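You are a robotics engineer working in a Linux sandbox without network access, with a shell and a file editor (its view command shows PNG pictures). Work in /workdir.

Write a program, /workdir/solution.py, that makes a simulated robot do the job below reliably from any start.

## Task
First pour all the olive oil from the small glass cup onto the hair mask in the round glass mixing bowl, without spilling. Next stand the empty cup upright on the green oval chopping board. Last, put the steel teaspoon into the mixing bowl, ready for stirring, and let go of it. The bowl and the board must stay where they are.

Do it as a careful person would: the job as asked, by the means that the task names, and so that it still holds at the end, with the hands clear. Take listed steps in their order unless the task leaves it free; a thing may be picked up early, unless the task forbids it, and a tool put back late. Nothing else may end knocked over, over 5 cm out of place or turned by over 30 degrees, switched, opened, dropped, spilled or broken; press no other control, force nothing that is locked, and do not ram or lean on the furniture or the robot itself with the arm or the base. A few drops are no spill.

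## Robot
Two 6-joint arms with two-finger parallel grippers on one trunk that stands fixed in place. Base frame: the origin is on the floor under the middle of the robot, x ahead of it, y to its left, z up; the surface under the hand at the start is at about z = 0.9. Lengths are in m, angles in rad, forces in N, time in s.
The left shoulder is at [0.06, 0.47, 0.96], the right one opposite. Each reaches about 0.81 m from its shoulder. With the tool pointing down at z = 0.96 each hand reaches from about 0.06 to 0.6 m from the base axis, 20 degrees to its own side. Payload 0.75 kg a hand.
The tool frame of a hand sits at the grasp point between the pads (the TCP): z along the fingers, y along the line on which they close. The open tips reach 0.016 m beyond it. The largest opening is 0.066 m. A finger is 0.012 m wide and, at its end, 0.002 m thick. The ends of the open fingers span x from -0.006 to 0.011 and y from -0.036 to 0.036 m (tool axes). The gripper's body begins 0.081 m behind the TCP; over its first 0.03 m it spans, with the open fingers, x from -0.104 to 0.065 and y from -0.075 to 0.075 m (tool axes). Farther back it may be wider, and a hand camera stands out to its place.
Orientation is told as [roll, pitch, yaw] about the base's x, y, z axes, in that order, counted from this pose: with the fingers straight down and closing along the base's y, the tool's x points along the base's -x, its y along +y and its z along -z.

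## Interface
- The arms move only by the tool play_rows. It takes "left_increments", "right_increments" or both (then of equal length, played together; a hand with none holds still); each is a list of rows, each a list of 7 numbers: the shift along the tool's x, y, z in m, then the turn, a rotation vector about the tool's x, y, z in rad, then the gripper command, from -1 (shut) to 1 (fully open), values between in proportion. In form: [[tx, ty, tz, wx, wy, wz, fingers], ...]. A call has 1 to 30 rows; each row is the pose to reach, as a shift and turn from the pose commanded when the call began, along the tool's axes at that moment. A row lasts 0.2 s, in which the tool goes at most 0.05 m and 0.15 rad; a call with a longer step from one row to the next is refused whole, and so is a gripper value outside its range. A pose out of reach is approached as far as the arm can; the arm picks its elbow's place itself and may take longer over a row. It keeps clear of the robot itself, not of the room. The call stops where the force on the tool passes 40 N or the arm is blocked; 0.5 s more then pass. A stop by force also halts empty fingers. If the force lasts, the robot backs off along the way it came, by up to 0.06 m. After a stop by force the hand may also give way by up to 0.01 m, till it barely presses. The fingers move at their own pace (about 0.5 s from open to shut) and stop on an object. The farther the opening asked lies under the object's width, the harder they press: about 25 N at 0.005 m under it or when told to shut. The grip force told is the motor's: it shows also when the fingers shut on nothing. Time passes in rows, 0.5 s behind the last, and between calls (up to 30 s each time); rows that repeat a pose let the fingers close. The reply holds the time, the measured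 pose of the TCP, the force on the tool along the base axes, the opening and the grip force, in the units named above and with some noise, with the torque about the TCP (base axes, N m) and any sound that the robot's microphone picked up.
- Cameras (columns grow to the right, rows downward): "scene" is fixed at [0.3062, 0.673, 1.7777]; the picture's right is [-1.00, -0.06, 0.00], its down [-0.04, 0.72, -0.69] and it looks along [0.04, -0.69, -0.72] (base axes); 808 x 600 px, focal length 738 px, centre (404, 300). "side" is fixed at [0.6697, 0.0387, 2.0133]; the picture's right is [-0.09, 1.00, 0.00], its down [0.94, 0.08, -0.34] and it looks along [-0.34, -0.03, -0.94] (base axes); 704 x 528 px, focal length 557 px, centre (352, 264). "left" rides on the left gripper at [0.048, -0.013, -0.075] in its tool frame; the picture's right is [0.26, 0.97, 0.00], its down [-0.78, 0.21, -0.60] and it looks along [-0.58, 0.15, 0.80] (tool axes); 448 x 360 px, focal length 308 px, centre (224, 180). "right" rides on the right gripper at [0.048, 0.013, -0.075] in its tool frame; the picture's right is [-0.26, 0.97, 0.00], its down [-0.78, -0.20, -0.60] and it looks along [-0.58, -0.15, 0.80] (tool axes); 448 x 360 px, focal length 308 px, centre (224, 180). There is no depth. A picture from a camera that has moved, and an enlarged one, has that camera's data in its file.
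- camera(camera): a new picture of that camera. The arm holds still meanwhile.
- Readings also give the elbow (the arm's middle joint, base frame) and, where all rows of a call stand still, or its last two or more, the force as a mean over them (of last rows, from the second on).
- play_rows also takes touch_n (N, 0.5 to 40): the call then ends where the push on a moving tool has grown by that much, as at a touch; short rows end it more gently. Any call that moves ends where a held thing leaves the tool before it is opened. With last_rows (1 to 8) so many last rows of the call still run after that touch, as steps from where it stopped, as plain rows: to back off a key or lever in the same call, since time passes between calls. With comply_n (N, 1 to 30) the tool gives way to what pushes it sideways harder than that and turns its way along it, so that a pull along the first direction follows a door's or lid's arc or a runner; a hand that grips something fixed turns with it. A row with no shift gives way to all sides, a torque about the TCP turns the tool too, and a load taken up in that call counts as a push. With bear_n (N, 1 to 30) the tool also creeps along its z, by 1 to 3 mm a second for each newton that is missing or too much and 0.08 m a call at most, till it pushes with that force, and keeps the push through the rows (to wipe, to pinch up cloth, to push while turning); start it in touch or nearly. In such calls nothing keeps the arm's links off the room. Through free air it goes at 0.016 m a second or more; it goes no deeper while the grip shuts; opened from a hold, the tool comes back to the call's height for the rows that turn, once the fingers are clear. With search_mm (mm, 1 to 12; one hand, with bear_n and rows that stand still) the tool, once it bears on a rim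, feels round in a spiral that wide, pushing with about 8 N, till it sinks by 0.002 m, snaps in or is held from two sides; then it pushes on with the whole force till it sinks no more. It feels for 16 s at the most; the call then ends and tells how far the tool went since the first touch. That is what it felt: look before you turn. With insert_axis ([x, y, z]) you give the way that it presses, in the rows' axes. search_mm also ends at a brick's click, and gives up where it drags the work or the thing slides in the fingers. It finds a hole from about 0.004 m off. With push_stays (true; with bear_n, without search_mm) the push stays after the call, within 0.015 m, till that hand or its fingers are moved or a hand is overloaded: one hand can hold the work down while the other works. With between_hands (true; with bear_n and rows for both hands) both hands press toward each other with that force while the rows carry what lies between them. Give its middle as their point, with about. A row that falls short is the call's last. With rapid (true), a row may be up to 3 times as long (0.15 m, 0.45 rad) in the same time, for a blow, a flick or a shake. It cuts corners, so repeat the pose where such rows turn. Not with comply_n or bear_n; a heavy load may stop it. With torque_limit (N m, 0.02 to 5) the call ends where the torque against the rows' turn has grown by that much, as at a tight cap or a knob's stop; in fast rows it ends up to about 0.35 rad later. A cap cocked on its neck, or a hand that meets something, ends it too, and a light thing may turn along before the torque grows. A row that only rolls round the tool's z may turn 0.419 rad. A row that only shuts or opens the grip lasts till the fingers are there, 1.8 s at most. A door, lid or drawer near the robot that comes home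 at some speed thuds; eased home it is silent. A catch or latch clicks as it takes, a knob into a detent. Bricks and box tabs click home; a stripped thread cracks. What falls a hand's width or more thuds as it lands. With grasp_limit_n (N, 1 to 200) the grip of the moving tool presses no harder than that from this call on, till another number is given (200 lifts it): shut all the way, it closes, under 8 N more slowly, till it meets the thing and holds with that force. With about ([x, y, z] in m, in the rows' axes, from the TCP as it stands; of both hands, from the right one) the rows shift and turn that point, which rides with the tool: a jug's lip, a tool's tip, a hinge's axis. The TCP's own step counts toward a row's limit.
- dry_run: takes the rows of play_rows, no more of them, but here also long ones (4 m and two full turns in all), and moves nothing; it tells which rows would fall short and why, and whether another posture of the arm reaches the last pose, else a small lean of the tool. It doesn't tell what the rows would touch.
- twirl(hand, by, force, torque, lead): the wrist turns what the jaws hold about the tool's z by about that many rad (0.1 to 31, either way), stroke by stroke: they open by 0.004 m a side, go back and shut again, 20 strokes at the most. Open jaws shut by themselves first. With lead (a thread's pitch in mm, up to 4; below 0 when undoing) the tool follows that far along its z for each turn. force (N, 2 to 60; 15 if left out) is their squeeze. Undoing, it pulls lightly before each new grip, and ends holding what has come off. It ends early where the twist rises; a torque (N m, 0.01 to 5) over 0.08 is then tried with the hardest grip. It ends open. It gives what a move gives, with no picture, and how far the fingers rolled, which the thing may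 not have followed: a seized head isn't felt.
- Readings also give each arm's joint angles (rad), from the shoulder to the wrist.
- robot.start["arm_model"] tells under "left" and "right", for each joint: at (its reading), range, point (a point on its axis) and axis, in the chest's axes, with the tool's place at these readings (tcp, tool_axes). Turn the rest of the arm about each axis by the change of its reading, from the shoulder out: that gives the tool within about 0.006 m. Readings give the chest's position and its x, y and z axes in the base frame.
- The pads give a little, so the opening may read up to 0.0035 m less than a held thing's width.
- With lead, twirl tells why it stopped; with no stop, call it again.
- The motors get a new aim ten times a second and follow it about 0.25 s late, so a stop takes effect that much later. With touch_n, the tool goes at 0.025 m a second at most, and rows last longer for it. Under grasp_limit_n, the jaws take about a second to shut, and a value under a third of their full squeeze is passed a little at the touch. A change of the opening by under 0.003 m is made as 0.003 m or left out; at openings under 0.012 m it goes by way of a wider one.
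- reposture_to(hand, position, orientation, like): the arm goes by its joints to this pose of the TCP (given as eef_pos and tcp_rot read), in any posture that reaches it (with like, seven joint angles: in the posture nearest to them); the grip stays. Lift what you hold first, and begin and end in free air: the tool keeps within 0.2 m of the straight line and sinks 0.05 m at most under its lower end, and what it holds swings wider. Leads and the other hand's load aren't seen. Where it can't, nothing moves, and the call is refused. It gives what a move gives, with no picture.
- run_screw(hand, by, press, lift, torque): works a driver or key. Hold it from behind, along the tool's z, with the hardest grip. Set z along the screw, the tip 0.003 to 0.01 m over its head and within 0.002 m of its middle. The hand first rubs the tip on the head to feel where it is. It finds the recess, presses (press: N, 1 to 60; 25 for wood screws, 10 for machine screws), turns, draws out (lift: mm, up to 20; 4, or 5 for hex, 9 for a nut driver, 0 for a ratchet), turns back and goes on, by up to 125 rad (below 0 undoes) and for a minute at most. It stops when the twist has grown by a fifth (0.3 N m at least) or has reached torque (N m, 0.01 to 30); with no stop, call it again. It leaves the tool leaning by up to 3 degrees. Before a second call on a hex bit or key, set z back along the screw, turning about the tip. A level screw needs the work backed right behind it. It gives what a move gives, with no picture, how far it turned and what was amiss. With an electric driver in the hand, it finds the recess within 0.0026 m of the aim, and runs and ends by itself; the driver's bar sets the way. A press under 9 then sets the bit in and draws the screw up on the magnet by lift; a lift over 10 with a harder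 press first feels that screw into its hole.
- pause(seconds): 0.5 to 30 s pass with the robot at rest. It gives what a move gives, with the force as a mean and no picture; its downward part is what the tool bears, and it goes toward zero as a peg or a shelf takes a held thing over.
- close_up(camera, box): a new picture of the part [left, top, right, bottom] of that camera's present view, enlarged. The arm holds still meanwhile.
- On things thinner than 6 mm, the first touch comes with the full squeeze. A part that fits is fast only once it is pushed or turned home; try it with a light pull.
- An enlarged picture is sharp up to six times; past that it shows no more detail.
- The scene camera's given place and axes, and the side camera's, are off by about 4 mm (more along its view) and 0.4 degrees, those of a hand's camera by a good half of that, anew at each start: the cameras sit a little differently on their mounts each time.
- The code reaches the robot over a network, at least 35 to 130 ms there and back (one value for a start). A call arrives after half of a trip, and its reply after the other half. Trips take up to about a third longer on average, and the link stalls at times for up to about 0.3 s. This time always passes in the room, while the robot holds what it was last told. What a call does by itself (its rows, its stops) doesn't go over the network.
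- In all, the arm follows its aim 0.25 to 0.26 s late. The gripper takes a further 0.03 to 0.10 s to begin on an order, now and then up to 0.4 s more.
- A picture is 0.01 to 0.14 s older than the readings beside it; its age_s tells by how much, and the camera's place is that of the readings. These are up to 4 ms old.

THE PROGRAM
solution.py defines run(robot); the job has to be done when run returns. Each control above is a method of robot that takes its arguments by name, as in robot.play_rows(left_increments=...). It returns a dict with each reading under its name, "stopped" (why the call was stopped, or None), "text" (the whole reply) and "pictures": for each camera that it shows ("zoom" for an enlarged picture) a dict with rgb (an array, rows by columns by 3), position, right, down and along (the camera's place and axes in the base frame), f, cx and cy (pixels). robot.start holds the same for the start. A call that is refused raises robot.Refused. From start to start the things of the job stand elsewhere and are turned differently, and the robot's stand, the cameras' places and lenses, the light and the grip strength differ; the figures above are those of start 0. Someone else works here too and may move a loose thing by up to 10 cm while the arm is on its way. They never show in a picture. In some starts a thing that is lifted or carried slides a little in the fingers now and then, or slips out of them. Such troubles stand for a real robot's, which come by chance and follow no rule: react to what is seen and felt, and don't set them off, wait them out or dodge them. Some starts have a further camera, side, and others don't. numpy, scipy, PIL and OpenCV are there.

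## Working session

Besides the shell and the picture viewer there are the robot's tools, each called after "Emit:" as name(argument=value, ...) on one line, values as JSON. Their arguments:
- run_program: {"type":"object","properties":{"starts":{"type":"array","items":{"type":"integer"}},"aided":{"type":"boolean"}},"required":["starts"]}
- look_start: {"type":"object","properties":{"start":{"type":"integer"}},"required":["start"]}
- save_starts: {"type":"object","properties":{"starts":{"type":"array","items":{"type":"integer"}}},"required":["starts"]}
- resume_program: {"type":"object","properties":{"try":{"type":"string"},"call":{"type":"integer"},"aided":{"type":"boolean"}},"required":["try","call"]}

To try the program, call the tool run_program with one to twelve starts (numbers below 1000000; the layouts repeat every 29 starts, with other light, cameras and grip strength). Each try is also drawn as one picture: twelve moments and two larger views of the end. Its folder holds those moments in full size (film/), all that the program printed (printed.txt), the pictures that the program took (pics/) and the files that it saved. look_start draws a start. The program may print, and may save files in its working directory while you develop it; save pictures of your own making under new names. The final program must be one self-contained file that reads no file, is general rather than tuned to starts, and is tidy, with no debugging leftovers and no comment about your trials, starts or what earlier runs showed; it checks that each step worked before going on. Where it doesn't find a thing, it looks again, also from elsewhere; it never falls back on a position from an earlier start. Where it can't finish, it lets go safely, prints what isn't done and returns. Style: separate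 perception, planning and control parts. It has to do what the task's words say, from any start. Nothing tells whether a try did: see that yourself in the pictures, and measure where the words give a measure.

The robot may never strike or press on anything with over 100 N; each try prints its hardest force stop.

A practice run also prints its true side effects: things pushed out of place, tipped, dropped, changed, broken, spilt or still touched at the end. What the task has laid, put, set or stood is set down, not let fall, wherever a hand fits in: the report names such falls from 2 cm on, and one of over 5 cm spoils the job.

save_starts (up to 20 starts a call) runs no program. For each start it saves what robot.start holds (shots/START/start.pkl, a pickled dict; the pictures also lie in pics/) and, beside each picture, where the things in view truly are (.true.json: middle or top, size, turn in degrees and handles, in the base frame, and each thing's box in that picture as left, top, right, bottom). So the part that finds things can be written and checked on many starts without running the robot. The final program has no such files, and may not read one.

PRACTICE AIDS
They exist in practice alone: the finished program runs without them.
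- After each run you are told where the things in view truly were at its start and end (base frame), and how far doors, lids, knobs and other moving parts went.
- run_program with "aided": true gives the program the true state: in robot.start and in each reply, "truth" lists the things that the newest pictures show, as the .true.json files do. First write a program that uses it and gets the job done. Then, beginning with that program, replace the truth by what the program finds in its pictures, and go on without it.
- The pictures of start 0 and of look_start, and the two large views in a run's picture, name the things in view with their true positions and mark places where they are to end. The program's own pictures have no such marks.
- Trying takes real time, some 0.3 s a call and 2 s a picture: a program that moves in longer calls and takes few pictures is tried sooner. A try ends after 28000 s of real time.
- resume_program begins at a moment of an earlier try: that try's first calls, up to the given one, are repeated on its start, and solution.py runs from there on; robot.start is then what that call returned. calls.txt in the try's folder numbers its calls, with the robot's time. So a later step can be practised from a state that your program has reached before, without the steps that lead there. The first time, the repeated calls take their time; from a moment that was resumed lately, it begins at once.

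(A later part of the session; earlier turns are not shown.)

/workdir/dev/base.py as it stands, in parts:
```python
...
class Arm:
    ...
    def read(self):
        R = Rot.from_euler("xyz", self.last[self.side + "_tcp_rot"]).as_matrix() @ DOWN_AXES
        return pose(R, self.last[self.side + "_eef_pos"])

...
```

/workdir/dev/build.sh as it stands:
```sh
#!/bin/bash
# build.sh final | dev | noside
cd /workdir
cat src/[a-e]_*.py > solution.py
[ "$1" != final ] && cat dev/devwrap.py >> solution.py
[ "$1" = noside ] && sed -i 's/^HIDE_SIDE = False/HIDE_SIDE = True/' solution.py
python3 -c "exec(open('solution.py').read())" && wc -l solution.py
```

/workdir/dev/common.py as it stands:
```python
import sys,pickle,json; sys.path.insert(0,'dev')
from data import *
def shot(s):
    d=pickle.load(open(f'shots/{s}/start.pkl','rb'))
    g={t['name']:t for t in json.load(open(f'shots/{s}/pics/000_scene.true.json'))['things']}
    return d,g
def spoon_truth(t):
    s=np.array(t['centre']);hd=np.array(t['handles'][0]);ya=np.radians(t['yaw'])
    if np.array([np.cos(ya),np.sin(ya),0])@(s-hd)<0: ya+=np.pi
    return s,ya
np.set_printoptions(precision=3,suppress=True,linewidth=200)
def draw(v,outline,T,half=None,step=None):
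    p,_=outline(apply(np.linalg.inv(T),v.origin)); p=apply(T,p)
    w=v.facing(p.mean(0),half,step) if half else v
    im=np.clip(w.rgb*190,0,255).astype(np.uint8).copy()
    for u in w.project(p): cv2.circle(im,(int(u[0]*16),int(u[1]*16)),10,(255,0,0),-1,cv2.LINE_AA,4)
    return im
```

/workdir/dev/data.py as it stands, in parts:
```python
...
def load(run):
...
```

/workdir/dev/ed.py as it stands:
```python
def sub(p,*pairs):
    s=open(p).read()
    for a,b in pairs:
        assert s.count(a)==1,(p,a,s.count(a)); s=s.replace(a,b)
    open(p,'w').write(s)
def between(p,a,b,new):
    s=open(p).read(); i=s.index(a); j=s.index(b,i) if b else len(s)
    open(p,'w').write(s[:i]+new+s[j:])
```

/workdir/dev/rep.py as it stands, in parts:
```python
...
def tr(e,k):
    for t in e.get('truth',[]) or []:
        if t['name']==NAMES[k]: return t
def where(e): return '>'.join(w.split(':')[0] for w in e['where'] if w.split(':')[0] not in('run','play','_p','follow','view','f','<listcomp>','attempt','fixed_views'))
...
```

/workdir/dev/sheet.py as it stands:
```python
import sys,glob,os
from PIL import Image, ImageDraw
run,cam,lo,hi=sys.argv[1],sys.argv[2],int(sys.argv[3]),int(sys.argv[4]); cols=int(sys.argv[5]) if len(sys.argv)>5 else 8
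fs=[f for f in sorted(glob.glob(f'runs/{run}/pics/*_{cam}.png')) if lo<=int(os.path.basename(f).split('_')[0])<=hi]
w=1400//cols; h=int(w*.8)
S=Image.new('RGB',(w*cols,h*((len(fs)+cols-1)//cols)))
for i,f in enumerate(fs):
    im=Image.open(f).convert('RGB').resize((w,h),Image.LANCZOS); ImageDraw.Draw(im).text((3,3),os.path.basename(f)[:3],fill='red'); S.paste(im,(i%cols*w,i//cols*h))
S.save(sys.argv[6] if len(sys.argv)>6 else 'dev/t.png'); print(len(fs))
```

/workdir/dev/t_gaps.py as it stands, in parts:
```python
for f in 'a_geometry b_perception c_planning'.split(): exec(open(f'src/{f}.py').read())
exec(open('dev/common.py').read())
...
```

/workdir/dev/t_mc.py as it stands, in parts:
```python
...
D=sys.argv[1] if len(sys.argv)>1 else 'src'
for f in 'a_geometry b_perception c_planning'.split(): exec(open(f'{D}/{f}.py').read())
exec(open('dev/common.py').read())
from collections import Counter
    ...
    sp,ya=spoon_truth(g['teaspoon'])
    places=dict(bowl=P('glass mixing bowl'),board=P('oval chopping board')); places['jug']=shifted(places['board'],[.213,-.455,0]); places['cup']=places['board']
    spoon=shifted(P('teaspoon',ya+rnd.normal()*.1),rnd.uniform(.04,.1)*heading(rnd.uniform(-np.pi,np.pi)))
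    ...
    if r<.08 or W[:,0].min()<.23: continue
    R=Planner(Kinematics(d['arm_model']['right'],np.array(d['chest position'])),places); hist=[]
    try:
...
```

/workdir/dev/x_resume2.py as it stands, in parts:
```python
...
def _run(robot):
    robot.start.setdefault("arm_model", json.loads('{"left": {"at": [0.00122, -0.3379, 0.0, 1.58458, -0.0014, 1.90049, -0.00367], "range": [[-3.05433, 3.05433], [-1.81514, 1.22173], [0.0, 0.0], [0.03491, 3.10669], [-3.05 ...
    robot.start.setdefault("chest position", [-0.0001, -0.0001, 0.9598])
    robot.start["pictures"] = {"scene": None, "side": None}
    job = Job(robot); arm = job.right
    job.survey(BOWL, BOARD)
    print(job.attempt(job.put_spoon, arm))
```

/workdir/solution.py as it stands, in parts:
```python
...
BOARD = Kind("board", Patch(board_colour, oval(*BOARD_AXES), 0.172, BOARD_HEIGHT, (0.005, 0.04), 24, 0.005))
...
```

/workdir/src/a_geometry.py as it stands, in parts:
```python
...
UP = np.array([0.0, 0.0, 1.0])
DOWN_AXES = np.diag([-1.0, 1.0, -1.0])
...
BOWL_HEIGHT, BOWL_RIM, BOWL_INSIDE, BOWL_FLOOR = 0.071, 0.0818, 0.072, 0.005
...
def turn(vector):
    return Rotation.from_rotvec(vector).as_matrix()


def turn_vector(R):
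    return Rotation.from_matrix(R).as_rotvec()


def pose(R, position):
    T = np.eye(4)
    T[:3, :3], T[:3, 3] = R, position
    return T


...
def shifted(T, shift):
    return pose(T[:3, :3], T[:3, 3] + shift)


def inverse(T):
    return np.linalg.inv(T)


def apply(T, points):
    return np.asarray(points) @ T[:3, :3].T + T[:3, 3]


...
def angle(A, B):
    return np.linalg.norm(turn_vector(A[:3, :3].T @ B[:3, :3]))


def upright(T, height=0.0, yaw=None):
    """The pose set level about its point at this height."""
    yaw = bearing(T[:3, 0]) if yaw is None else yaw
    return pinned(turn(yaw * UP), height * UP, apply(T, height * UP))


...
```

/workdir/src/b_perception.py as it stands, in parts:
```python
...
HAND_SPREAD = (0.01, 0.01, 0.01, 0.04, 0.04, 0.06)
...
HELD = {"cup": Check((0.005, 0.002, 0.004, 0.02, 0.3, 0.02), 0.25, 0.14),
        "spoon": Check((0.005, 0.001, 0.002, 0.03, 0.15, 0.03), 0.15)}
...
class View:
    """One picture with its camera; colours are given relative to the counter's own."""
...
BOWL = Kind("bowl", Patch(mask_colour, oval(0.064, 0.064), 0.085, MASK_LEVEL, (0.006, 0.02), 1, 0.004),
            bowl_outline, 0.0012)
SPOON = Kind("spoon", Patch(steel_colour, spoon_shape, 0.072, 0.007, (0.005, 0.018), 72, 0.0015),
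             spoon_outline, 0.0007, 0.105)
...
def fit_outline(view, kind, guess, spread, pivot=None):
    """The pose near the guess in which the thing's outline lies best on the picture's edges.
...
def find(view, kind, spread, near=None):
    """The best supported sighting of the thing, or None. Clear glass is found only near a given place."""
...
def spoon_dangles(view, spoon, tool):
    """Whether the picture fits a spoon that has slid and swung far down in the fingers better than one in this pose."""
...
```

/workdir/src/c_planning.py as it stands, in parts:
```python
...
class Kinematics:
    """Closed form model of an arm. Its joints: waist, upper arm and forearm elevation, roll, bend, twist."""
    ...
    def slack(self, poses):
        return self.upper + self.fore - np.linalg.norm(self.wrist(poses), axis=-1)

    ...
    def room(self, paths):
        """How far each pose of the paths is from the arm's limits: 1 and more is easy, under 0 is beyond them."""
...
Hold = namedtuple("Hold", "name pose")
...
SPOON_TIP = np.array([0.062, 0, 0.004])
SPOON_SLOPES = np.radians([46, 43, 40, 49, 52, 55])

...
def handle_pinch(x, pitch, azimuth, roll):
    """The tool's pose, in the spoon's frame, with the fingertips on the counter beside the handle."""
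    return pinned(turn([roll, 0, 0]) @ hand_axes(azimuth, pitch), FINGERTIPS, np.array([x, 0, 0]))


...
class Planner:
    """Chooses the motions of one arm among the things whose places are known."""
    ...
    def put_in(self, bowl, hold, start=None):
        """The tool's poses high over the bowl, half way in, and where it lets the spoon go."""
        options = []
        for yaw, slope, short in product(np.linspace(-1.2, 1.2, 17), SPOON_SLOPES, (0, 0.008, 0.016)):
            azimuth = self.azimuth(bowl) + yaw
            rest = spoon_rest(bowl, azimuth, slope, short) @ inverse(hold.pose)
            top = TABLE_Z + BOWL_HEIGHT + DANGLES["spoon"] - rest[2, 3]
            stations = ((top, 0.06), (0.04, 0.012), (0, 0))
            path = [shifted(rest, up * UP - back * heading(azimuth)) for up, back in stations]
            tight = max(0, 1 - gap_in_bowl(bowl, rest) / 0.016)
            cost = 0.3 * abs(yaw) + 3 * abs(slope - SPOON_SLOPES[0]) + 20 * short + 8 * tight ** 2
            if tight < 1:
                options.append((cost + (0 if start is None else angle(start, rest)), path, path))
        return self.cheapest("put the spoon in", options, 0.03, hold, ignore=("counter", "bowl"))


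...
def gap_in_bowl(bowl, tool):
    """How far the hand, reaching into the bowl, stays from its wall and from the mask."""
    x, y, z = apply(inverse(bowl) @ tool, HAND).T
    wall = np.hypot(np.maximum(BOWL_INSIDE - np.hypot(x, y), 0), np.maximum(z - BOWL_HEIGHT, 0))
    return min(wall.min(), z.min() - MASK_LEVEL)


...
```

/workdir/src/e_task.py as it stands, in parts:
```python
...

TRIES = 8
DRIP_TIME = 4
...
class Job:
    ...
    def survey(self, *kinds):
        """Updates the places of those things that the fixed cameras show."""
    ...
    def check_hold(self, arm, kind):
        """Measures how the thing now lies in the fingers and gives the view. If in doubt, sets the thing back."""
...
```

View /workdir/dev/a.png

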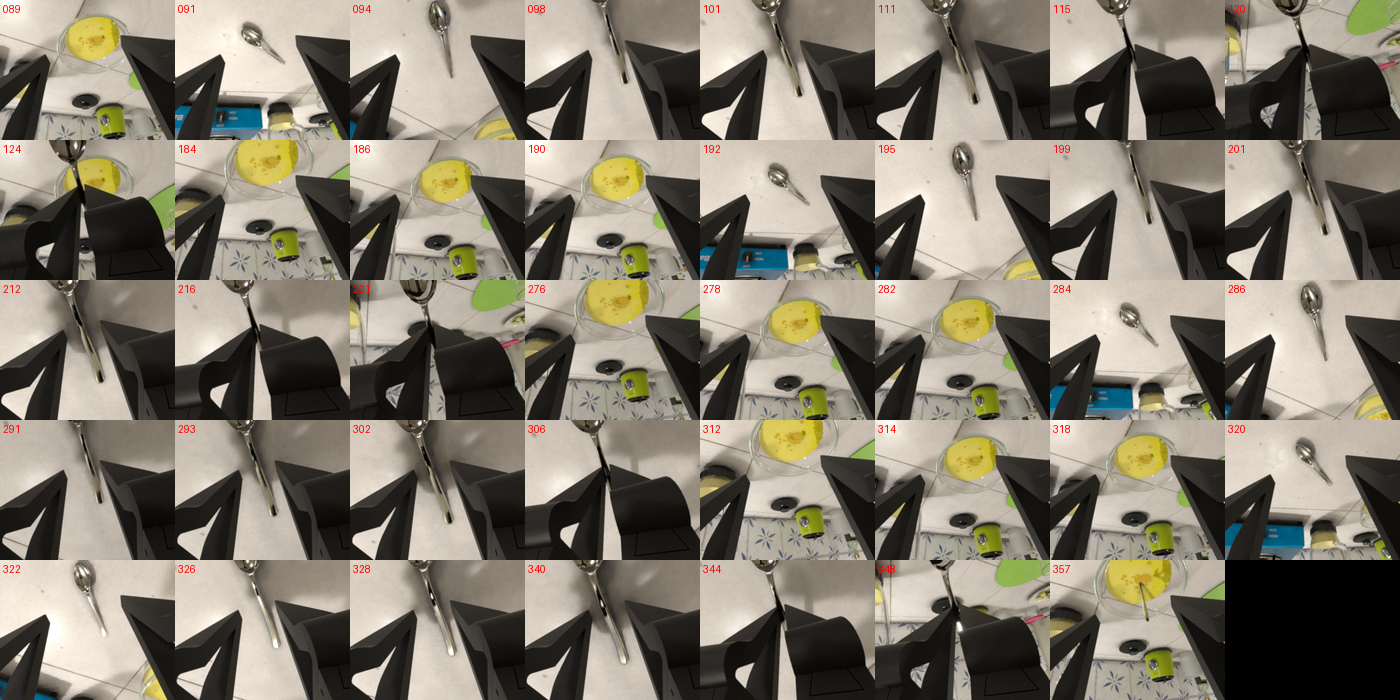

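View /workdir/dev/b.png

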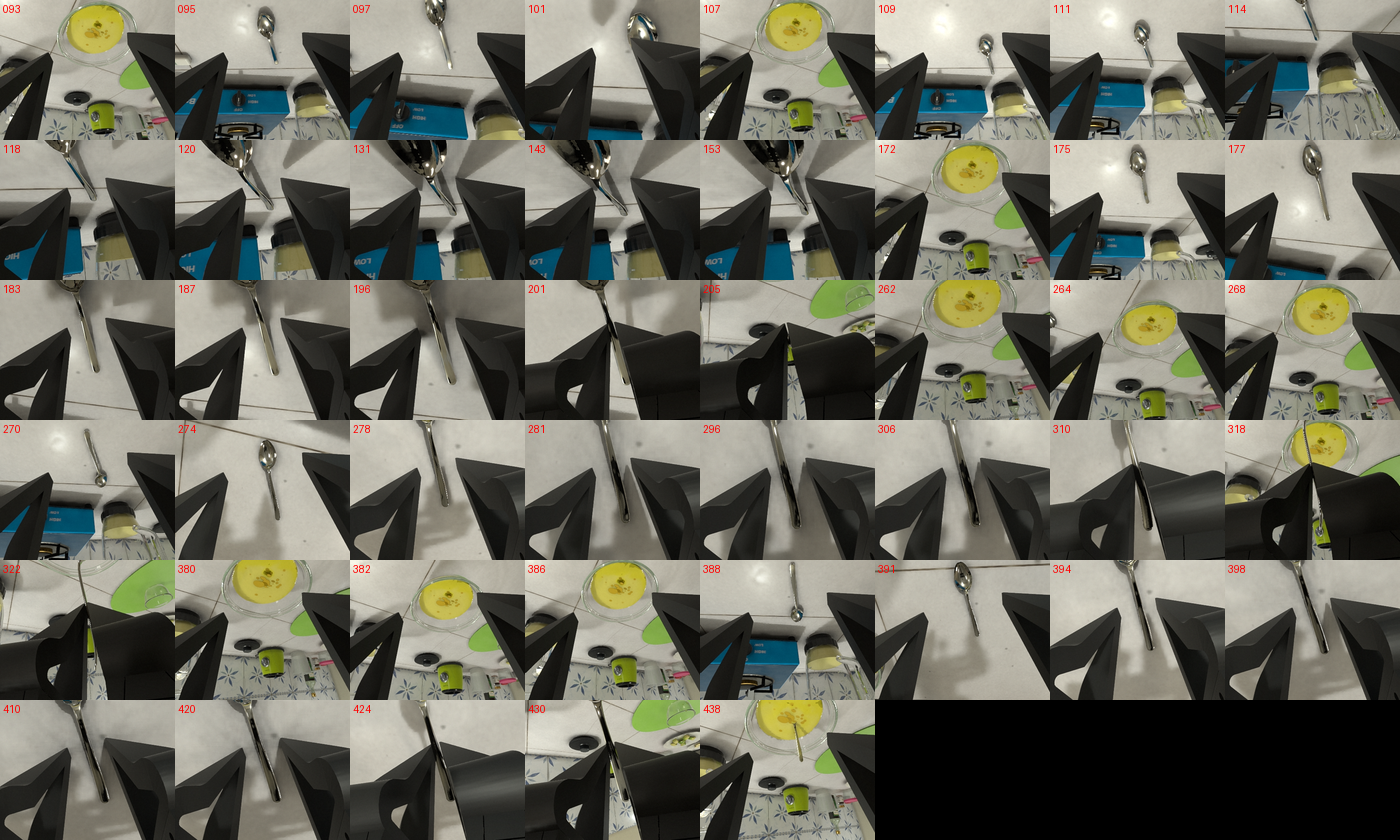

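```bash
cd /workdir; cat > dev/t_211.py <<'E'
import json, numpy as np, pickle
from PIL import Image
for f in 'a_geometry b_perception c_planning'.split(): exec(open(f'src/{f}.py').read())
exec(open('dev/common.py').read())
np.set_printoptions(precision=3,suppress=True,linewidth=160)
P='/workdir/runs/036_start211/pics/'
def pic(n):
    j=json.load(open(P+n+'.json')); j['rgb']=np.array(Image.open(P+n+'.png').convert('RGB')); return j
d,g=shot(0); K=Kinematics(d['arm_model']['right'],np.array(d['chest position']))
def cam(v): return pose(v.axes,v.origin)
C=inverse(pose(Rotation.from_euler('xyz',[0,.008,0]).as_matrix()@DOWN_AXES,[.3006,-.4701,1.158]))@cam(View(pic('000_right')))
ident=pose(np.eye(3),[.52,-.05,.9])
for look,seq in (('089',['115','120','124']),('190',['216','221']),('282',['306']),('318',['344','348'])):
    bowl=upright(find(View(pic(look+'_right')),BOWL,HAND_SPREAD,ident).pose,BOWL_HEIGHT,0)
    R=Planner(K,dict(bowl=bowl,jug=pose(np.eye(3),[.733,-.167,.9])))
    hold=inverse(handle_pinch(-.012,-.15,np.pi,0))
    for k,n in enumerate(seq):
        v=View(pic(n+'_right')); T=cam(v)@inverse(C); guess=T@hold
        f=fit_outline(v,SPOON,guess,HELD['spoon'].spread,T); new=inverse(T)@f.pose
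        o=f"{n} score {f.score:.2f} seen {f.seen:.2f} turn {turn_vector(new[:3,:3]@hold[:3,:3].T)} shift {1000*(new[:3,3]-hold[:3,3])}"
        if k: o+=f" dangles {spoon_dangles(v,guess,T)}"
        hold=new
        try:
            p=R.put_in(bowl,Hold('spoon',hold),T if k else None); o+=' put_in gap %.0f slack %s'%(1000*gap_in_bowl(bowl,p[2]),1000*K.slack(np.array(p)))
        except Trouble as e: o+=' '+str(e)
        print(o)
E
python3 dev/t_211.py; python3 dev/sheet.py 036_start211 right 115 124 3 dev/a.png; python3 dev/sheet.py 036_start211 right 216 221 3 dev/b.png; python3 - <<'E'
from PIL import Image
a,b=Image.open('/workdir/dev/a.png'),Image.open('/workdir/dev/b.png'); S=Image.new('RGB',(a.width,a.height*2)); S.paste(a); S.paste(b,(0,a.height)); S.resize((1050,560)).save('/workdir/dev/t.png')
E
```

```text
115 score 0.33 seen 0.23 turn [ 0.013 -0.058 -0.02 ] shift [-4.547 -3.448 -0.123] put_in gap 13 slack [33.256 37.372 39.736]
120 score 0.35 seen 0.22 turn [-0.007 -0.17  -0.007] shift [-2.663 -0.679  1.636] dangles False put_in gap 25 slack [25.936 31.481 34.994]
124 score 0.36 seen 0.25 turn [ 0.002 -0.092  0.004] shift [-4.622 -0.118  0.918] dangles False put_in gap 27 slack [ 9.861 16.085 19.823]
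216 score 0.32 seen 0.22 turn [ 0.005 -0.051 -0.028] shift [-3.246 -3.171 -1.081] put_in gap 13 slack [32.735 36.75  38.987]
221 score 0.37 seen 0.24 turn [ 0.008 -0.372 -0.002] shift [-10.578  -1.076   2.367] dangles False no free way to put the spoon in
306 score 0.32 seen 0.22 turn [ 0.005 -0.05  -0.038] shift [-3.068 -3.259  0.038] put_in gap 14 slack [32.325 35.708 38.035]
344 score 0.24 seen 0.23 turn [ 0.003 -0.063 -0.024] shift [-1.716 -3.291 -0.339] put_in gap 16 slack [29.659 32.755 35.214]
348 score 0.27 seen 0.22 turn [-0.009 -0.111 -0.007] shift [ 0.076 -0.288  2.347] dangles True put_in gap 23 slack [33.5   36.996 40.48 ]
3
2
```

View /workdir/dev/t.png

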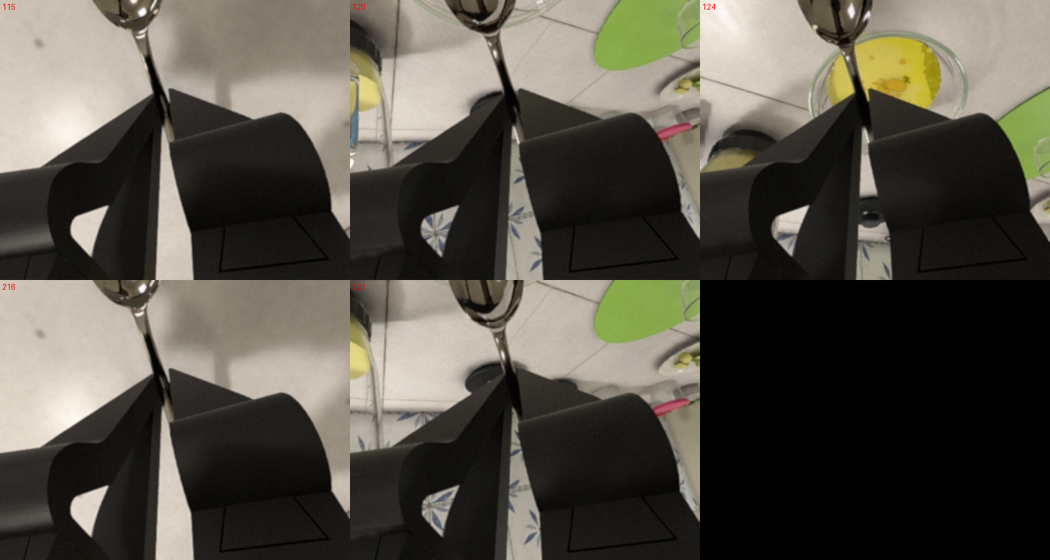

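```bash
cd /workdir; cp -r src dev/src_bak_036; python3 - <<'E'
exec(open('dev/ed.py').read())
sub('src/c_planning.py',("np.radians([46, 43, 40, 49, 52, 55])","np.radians([46, 43, 40, 49, 52, 55, 58, 61, 64])"),
("""                options.append((cost + (0 if start is None else angle(start, rest)), path, path))
""","""                options.append((cost, path, path) if start is None else (cost + angle(start, rest), path[1:], path))
"""))
E
cat > dev/t_swing.py <<'E'
import sys
for f in 'a_geometry b_perception c_planning'.split(): exec(open(f'{sys.argv[1]}/{f}.py').read())
exec(open('dev/common.py').read())
for s in (0,1,4,8,13,14,25,18):
    d,g=shot(s)
    P=lambda n,yaw=0:pose(turn(yaw*UP),[*g[n]['centre'][:2],.9])
    places=dict(bowl=P('glass mixing bowl'),board=P('oval chopping board')); places['jug']=shifted(places['board'],[.213,-.455,0]); places['cup']=places['board']
    R=Planner(Kinematics(d['arm_model']['right'],np.array(d['chest position'])),places); b=places['bowl']
    h0=inverse(handle_pinch(-.012,-.15,np.pi,0)); T=R.put_in(b,Hold('spoon',h0))[0]; o=f'{s} {b[:2,3]}'
    for sw in (-.2,0,.15,.3,.45,.6,.75):
        h=pose(turn([0,-sw,0]),[0,0,0])@h0
        try:
            p=R.put_in(b,Hold('spoon',h),T); S=p[2]@h
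            o+=' | %.0f° s%.0f r%.1f'%(np.degrees(np.arcsin(-S[2,0])),1000*np.linalg.norm((apply(S,SPOON_TIP)-b[:3,3])[:2]),R.kin.room(np.array(p[1:])).min())
        except Trouble as e: o+=' | --'
    print(o)
E
python3 dev/t_swing.py dev/src_bak_036; echo; python3 dev/t_swing.py src
```

```text
0 [ 0.424 -0.084] | 46° s0 r0.8 | 46° s0 r1.4 | 46° s0 r2.1 | 46° s0 r1.5 | 52° s0 r1.4 | 55° s16 r1.3 | 55° s16 r0.5
1 [ 0.47 -0.05] | 46° s0 r0.8 | 46° s0 r1.7 | 49° s0 r1.2 | 55° s0 r1.1 | 55° s16 r0.7 | -- | --
4 [0.47 0.  ] | 46° s0 r1.0 | 49° s0 r1.1 | 55° s0 r1.0 | 55° s16 r0.6 | -- | -- | --
8 [ 0.52 -0.05] | 46° s0 r1.0 | 49° s0 r1.1 | 55° s0 r1.0 | 55° s16 r0.6 | -- | -- | --
13 [0.457 0.015] | 46° s0 r1.0 | 49° s0 r1.0 | 55° s8 r1.1 | 55° s16 r0.5 | -- | -- | --
14 [ 0.442 -0.025] | 46° s0 r0.8 | 46° s0 r1.7 | 49° s0 r1.3 | 55° s0 r1.1 | 55° s16 r0.7 | -- | --
25 [ 0.45  -0.068] | 46° s0 r0.9 | 46° s0 r1.5 | 46° s0 r1.6 | 52° s0 r1.5 | 55° s8 r1.2 | 55° s16 r0.5 | --
18 [ 0.355 -0.125] | 46° s0 r1.0 | 46° s0 r1.1 | 46° s0 r1.7 | 46° s0 r2.4 | 46° s0 r2.6 | 46° s0 r1.8 | 49° s0 r1.4

0 [ 0.424 -0.084] | 46° s0 r0.8 | 46° s0 r1.4 | 46° s0 r2.1 | 46° s0 r1.5 | 49° s0 r1.0 | 55° s0 r0.9 | 64° s0 r1.1
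1 [ 0.47 -0.05] | 46° s0 r0.8 | 46° s0 r1.7 | 46° s0 r0.9 | 55° s0 r1.1 | 61° s0 r1.0 | 64° s16 r1.0 | 64° s16 r0.1
4 [0.47 0.  ] | 46° s0 r1.0 | 49° s0 r1.1 | 55° s0 r1.0 | 61° s0 r0.9 | 64° s16 r0.9 | 64° s16 r0.0 | --
8 [ 0.52 -0.05] | 46° s0 r1.0 | 49° s0 r1.1 | 55° s0 r1.0 | 61° s0 r0.9 | 64° s16 r0.9 | 64° s16 r0.0 | --
13 [0.457 0.015] | 46° s0 r1.0 | 49° s0 r1.0 | 55° s0 r0.9 | 64° s0 r1.2 | 64° s16 r0.8 | -- | --
14 [ 0.442 -0.025] | 46° s0 r0.8 | 46° s0 r1.7 | 46° s0 r0.9 | 55° s0 r1.1 | 61° s0 r1.0 | 64° s16 r1.0 | 64° s16 r0.1
25 [ 0.45  -0.068] | 46° s0 r0.9 | 46° s0 r1.5 | 46° s0 r1.6 | 49° s0 r1.1 | 55° s0 r1.0 | 61° s0 r0.9 | 64° s16 r0.8
18 [ 0.355 -0.125] | 46° s0 r1.0 | 46° s0 r1.1 | 46° s0 r1.7 | 46° s0 r2.4 | 46° s0 r2.6 | 46° s0 r1.8 | 46° s0 r1.0
```

```bash
cd /workdir; python3 - <<'E'
import glob,os,json,numpy as np
from PIL import Image
for f in 'a_geometry b_perception c_planning'.split(): exec(open(f'src/{f}.py').read())
P='runs/036_start211/pics/'
pics=[os.path.basename(f)[:-4] for f in sorted(glob.glob(P+'*.png')) if not os.path.basename(f).startswith('000')]
cams=[l.split()[0] for l in open('runs/036_start211/calls.txt') if 'camera' in l]
m=dict(zip(pics,cams)); print(len(pics),len(cams),m['120_right'],m['221_right'])
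def cam(n):
    j=json.load(open(P+n+'.json')); return pose(Rotation.from_matrix(np.array([j[k] for k in('right','down','along')]).T).as_matrix(),j['position'])
C=inverse(pose(Rotation.from_euler('xyz',[0,.008,0]).as_matrix()@DOWN_AXES,[.3006,-.4701,1.158]))@cam('000_right')
T=cam('212_right')@inverse(C)
s=open('dev/x_resume2.py').read().replace("    job.survey(BOWL, BOARD)\n",f"""    job.survey(BOWL, BOARD)
    arm.opening, arm.pickup = 0, np.array({T.round(5).tolist()})
    arm.hold = Hold("spoon", shifted(inverse(handle_pinch(-0.012, -0.15, np.pi, 0)), [-0.003, -0.003, 0]))
    job.check_hold(arm, SPOON)
""")
open('dev/x_resume3.py','w').write(s)
E
sed -i 's/^TRIES = 8/TRIES = 12/' src/e_task.py; dev/build.sh dev; cat dev/x_resume3.py >> solution.py
```

```text
72 72 100 192
1259 solution.py
```

Emit:
resume_program(try="036_start211", call=192, aided=true)

```text
start 211: the program ran to its end; ended at 293 s after 20 calls; force stops 0; side effects: teaspoon was let fall 2 cm into its place; picture: runs/037_start211/film.png
truly, at the start (base frame, m): small glass cup middle [0.515, 0.102, 0.925], turned 10.0 degrees; glass mixing bowl middle [0.52, -0.05, 0.936], turned -90.0 degrees; green chopping board top [0.535, 0.29, 0.905], turned 0.0 degrees; teaspoon middle [0.431, -0.293, 0.907], turned -129.0 degrees; probe thermometer middle [0.575, -0.59, 0.907], turned -90.0 degrees; oval chopping board middle [0.52, 0.288, 0.902], turned 0.0 degrees; piece of avocado middle [0.621, 0.566, 0.917], turned -150.0 degrees; piece of avocado middle [0.615, 0.613, 0.915], turned -70.0 degrees; inner ring knob middle [0.671, -0.394, 0.958], turned to 0.0 degrees (shut 0.0, open 150.0); side plate middle [0.65, 0.59, 0.91], turned -90.0 degrees; piece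 of avocado middle [0.655, 0.595, 0.917], turned -15.0 degrees
truly, at the end (base frame, m): small glass cup middle [0.519, 0.301, 0.93], turned 14.0 degrees; glass mixing bowl middle [0.52, -0.05, 0.936], turned -90.0 degrees; green chopping board top [0.535, 0.29, 0.905], turned 0.0 degrees; teaspoon middle [0.541, -0.035, 0.943], turned -142.0 degrees; probe thermometer middle [0.575, -0.59, 0.907], turned -90.0 degrees; oval chopping board middle [0.52, 0.288, 0.902], turned 0.0 degrees; piece of avocado middle [0.621, 0.566, 0.917], turned -150.0 degrees; inner ring knob middle [0.671, -0.394, 0.958], turned to 0.0 degrees (shut 0.0, open 150.0); piece of avocado middle [0.615, 0.613, 0.915], turned -70.0 degrees
truly, parts that move: inner ring knob turns from 0 (shut) to 150 (open) degrees: 0 at the start, 0 to 0 on the way, 0 at the end; blender speed dial turns from 0 (shut) to 100 (open) degrees: 0 at the start, 0 to 0 on the way, 0 at the end; blender drive coupling turns from 0 (shut) to 360 (open) degrees: -0 at the start, -0 to -0 on the way, -0 at the end; outer ring knob turns from 0 (shut) to 150 (open) degrees: 0 at the start, 0 to 0 on the way, 0 at the end
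None
```

```bash
cd /workdir; python3 dev/rep.py 037_start211 9 17 | cut -c1-200; cat > dev/t_fall.py <<'E'
import sys,glob
exec(open('dev/rep.py').read().split("if __name__")[0])
o=[]
for d in sorted(glob.glob('runs/0[23]*/log.pkl')):
    L=pickle.load(open(d,'rb'))
    for i,e in enumerate(L):
        if 'where' in e and where(e).endswith('lean_spoon>release>set_fingers'):
            a,b=tr(L[i-1],'spoon'),tr(L[min(i+2,len(L)-1)],'spoon')
            if a and b: o.append((a['tilt'],round(1000*(a['centre'][2]-b['centre'][2])),round(1000*a['centre'][2])))
print(sorted(o))
E
python3 dev/t_fall.py
```

```text
9 un>put_spoon>lean_spoon>bowl_shift scene
10 un>put_spoon>lean_spoon>bowl_shift side {bowl 0.18 0.79 [517 -47 969] d[0 0 -1] r[ 0  0 -3]} {bowl 0.18 0.79 [517 -48 970] d[-1 3 0] r[0 0 1]} {bowl 0.18 0.79 [516 -48 969] d[0 0 0] r[ 0  0 -1]} {b
11 un>put_spoon>lean_spoon>check_hold right {spoon 0.38 0.27 [492 -78 1123] d[5 3 6] r[ 0 -1 -1]} {spoon 0.38 0.27 [491 -78 1123] d[4 3 5] r[-2  1  0]} {spoon 0.19 0.52 [491 -79 1122] d[1 -1 2] r[-1  
12 _run>put_spoon>lean_spoon>reach  t278 [521 -47 1022] lag[1 -2 1] w4.4 Fz-6 | [529 -47 1013] tilt 53 z[953 1073]
13 _run>put_spoon>lean_spoon>reach  t280 [530 -38 986] lag[-1 -4 -5] w4.4 Fz7 | [538 -38 978] tilt 53 z[917 1038]
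14 _run>put_spoon>lean_spoon>reach  t281 [528 -39 978] lag[-1 -6 -1] w4.4 Fz6 | [536 -39 969] tilt 53 z[908 1029]
15 oon>lean_spoon>release>set_fingers  t283 [528 -40 976] lag[-1 -5 0] w23.5 Fz4 | [541 -35 943] tilt 34 z[898 988]
16 un>put_spoon>lean_spoon>rise>reach  t286 [520 -46 1027] lag[-1 -5 19] w23.5 Fz-11 | [541 -35 943] tilt 34 z[898 988]
17 un>put_spoon>lean_spoon>rise>reach  t287 [522 -47 1043] lag[-3 -5 22] w23.5 Fz-9 | [541 -35 943] tilt 34 z[898 988]
[(35, 14, 963), (38, 5, 954), (40, 8, 956), (40, 19, 964), (41, 3, 949), (42, 9, 956), (42, 13, 961), (42, 16, 966), (43, 10, 958), (43, 10, 958), (43, 12, 960), (43, 13, 961), (44, 6, 953), (44, 12, 959), (44, 14, 963), (44, 15, 962), (44, 16, 962), (44, 18, 965), (45, 7, 955), (45, 9, 958), (45, 11, 959), (46, 9, 957), (46, 13, 960), (47, 5, 952), (47, 15, 962), (48, 8, 957), (48, 8, 959), (48, 11, 959), (48, 16, 964), (48, 19, 967), (49, 7, 956), (49, 9, 956), (49, 10, 958), (49, 13, 960), (49, 15, 962), (50, 4, 954), (50, 11, 959), (50, 12, 957), (50, 18, 964), (51, 14, 961), (51, 20, 966), (52, 13, 959), (53, 16, 963), (53, 26, 969), (95, 5, 955), (147, 33, 941)]
```

```bash
cd /workdir; dev/build.sh final; awk 'length>120' solution.py; diff dev/final_036.py solution.py; cp solution.py dev/final_038.py
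```

```text
1218 solution.py
555c555
< SPOON_SLOPES = np.radians([46, 43, 40, 49, 52, 55])
---
> SPOON_SLOPES = np.radians([46, 43, 40, 49, 52, 55, 58, 61, 64])
738c738
<                 options.append((cost + (0 if start is None else angle(start, rest)), path, path))
---
>                 options.append((cost, path, path) if start is None else (cost + angle(start, rest), path[1:], path))
902c902
< TRIES = 8
---
> TRIES = 12
```

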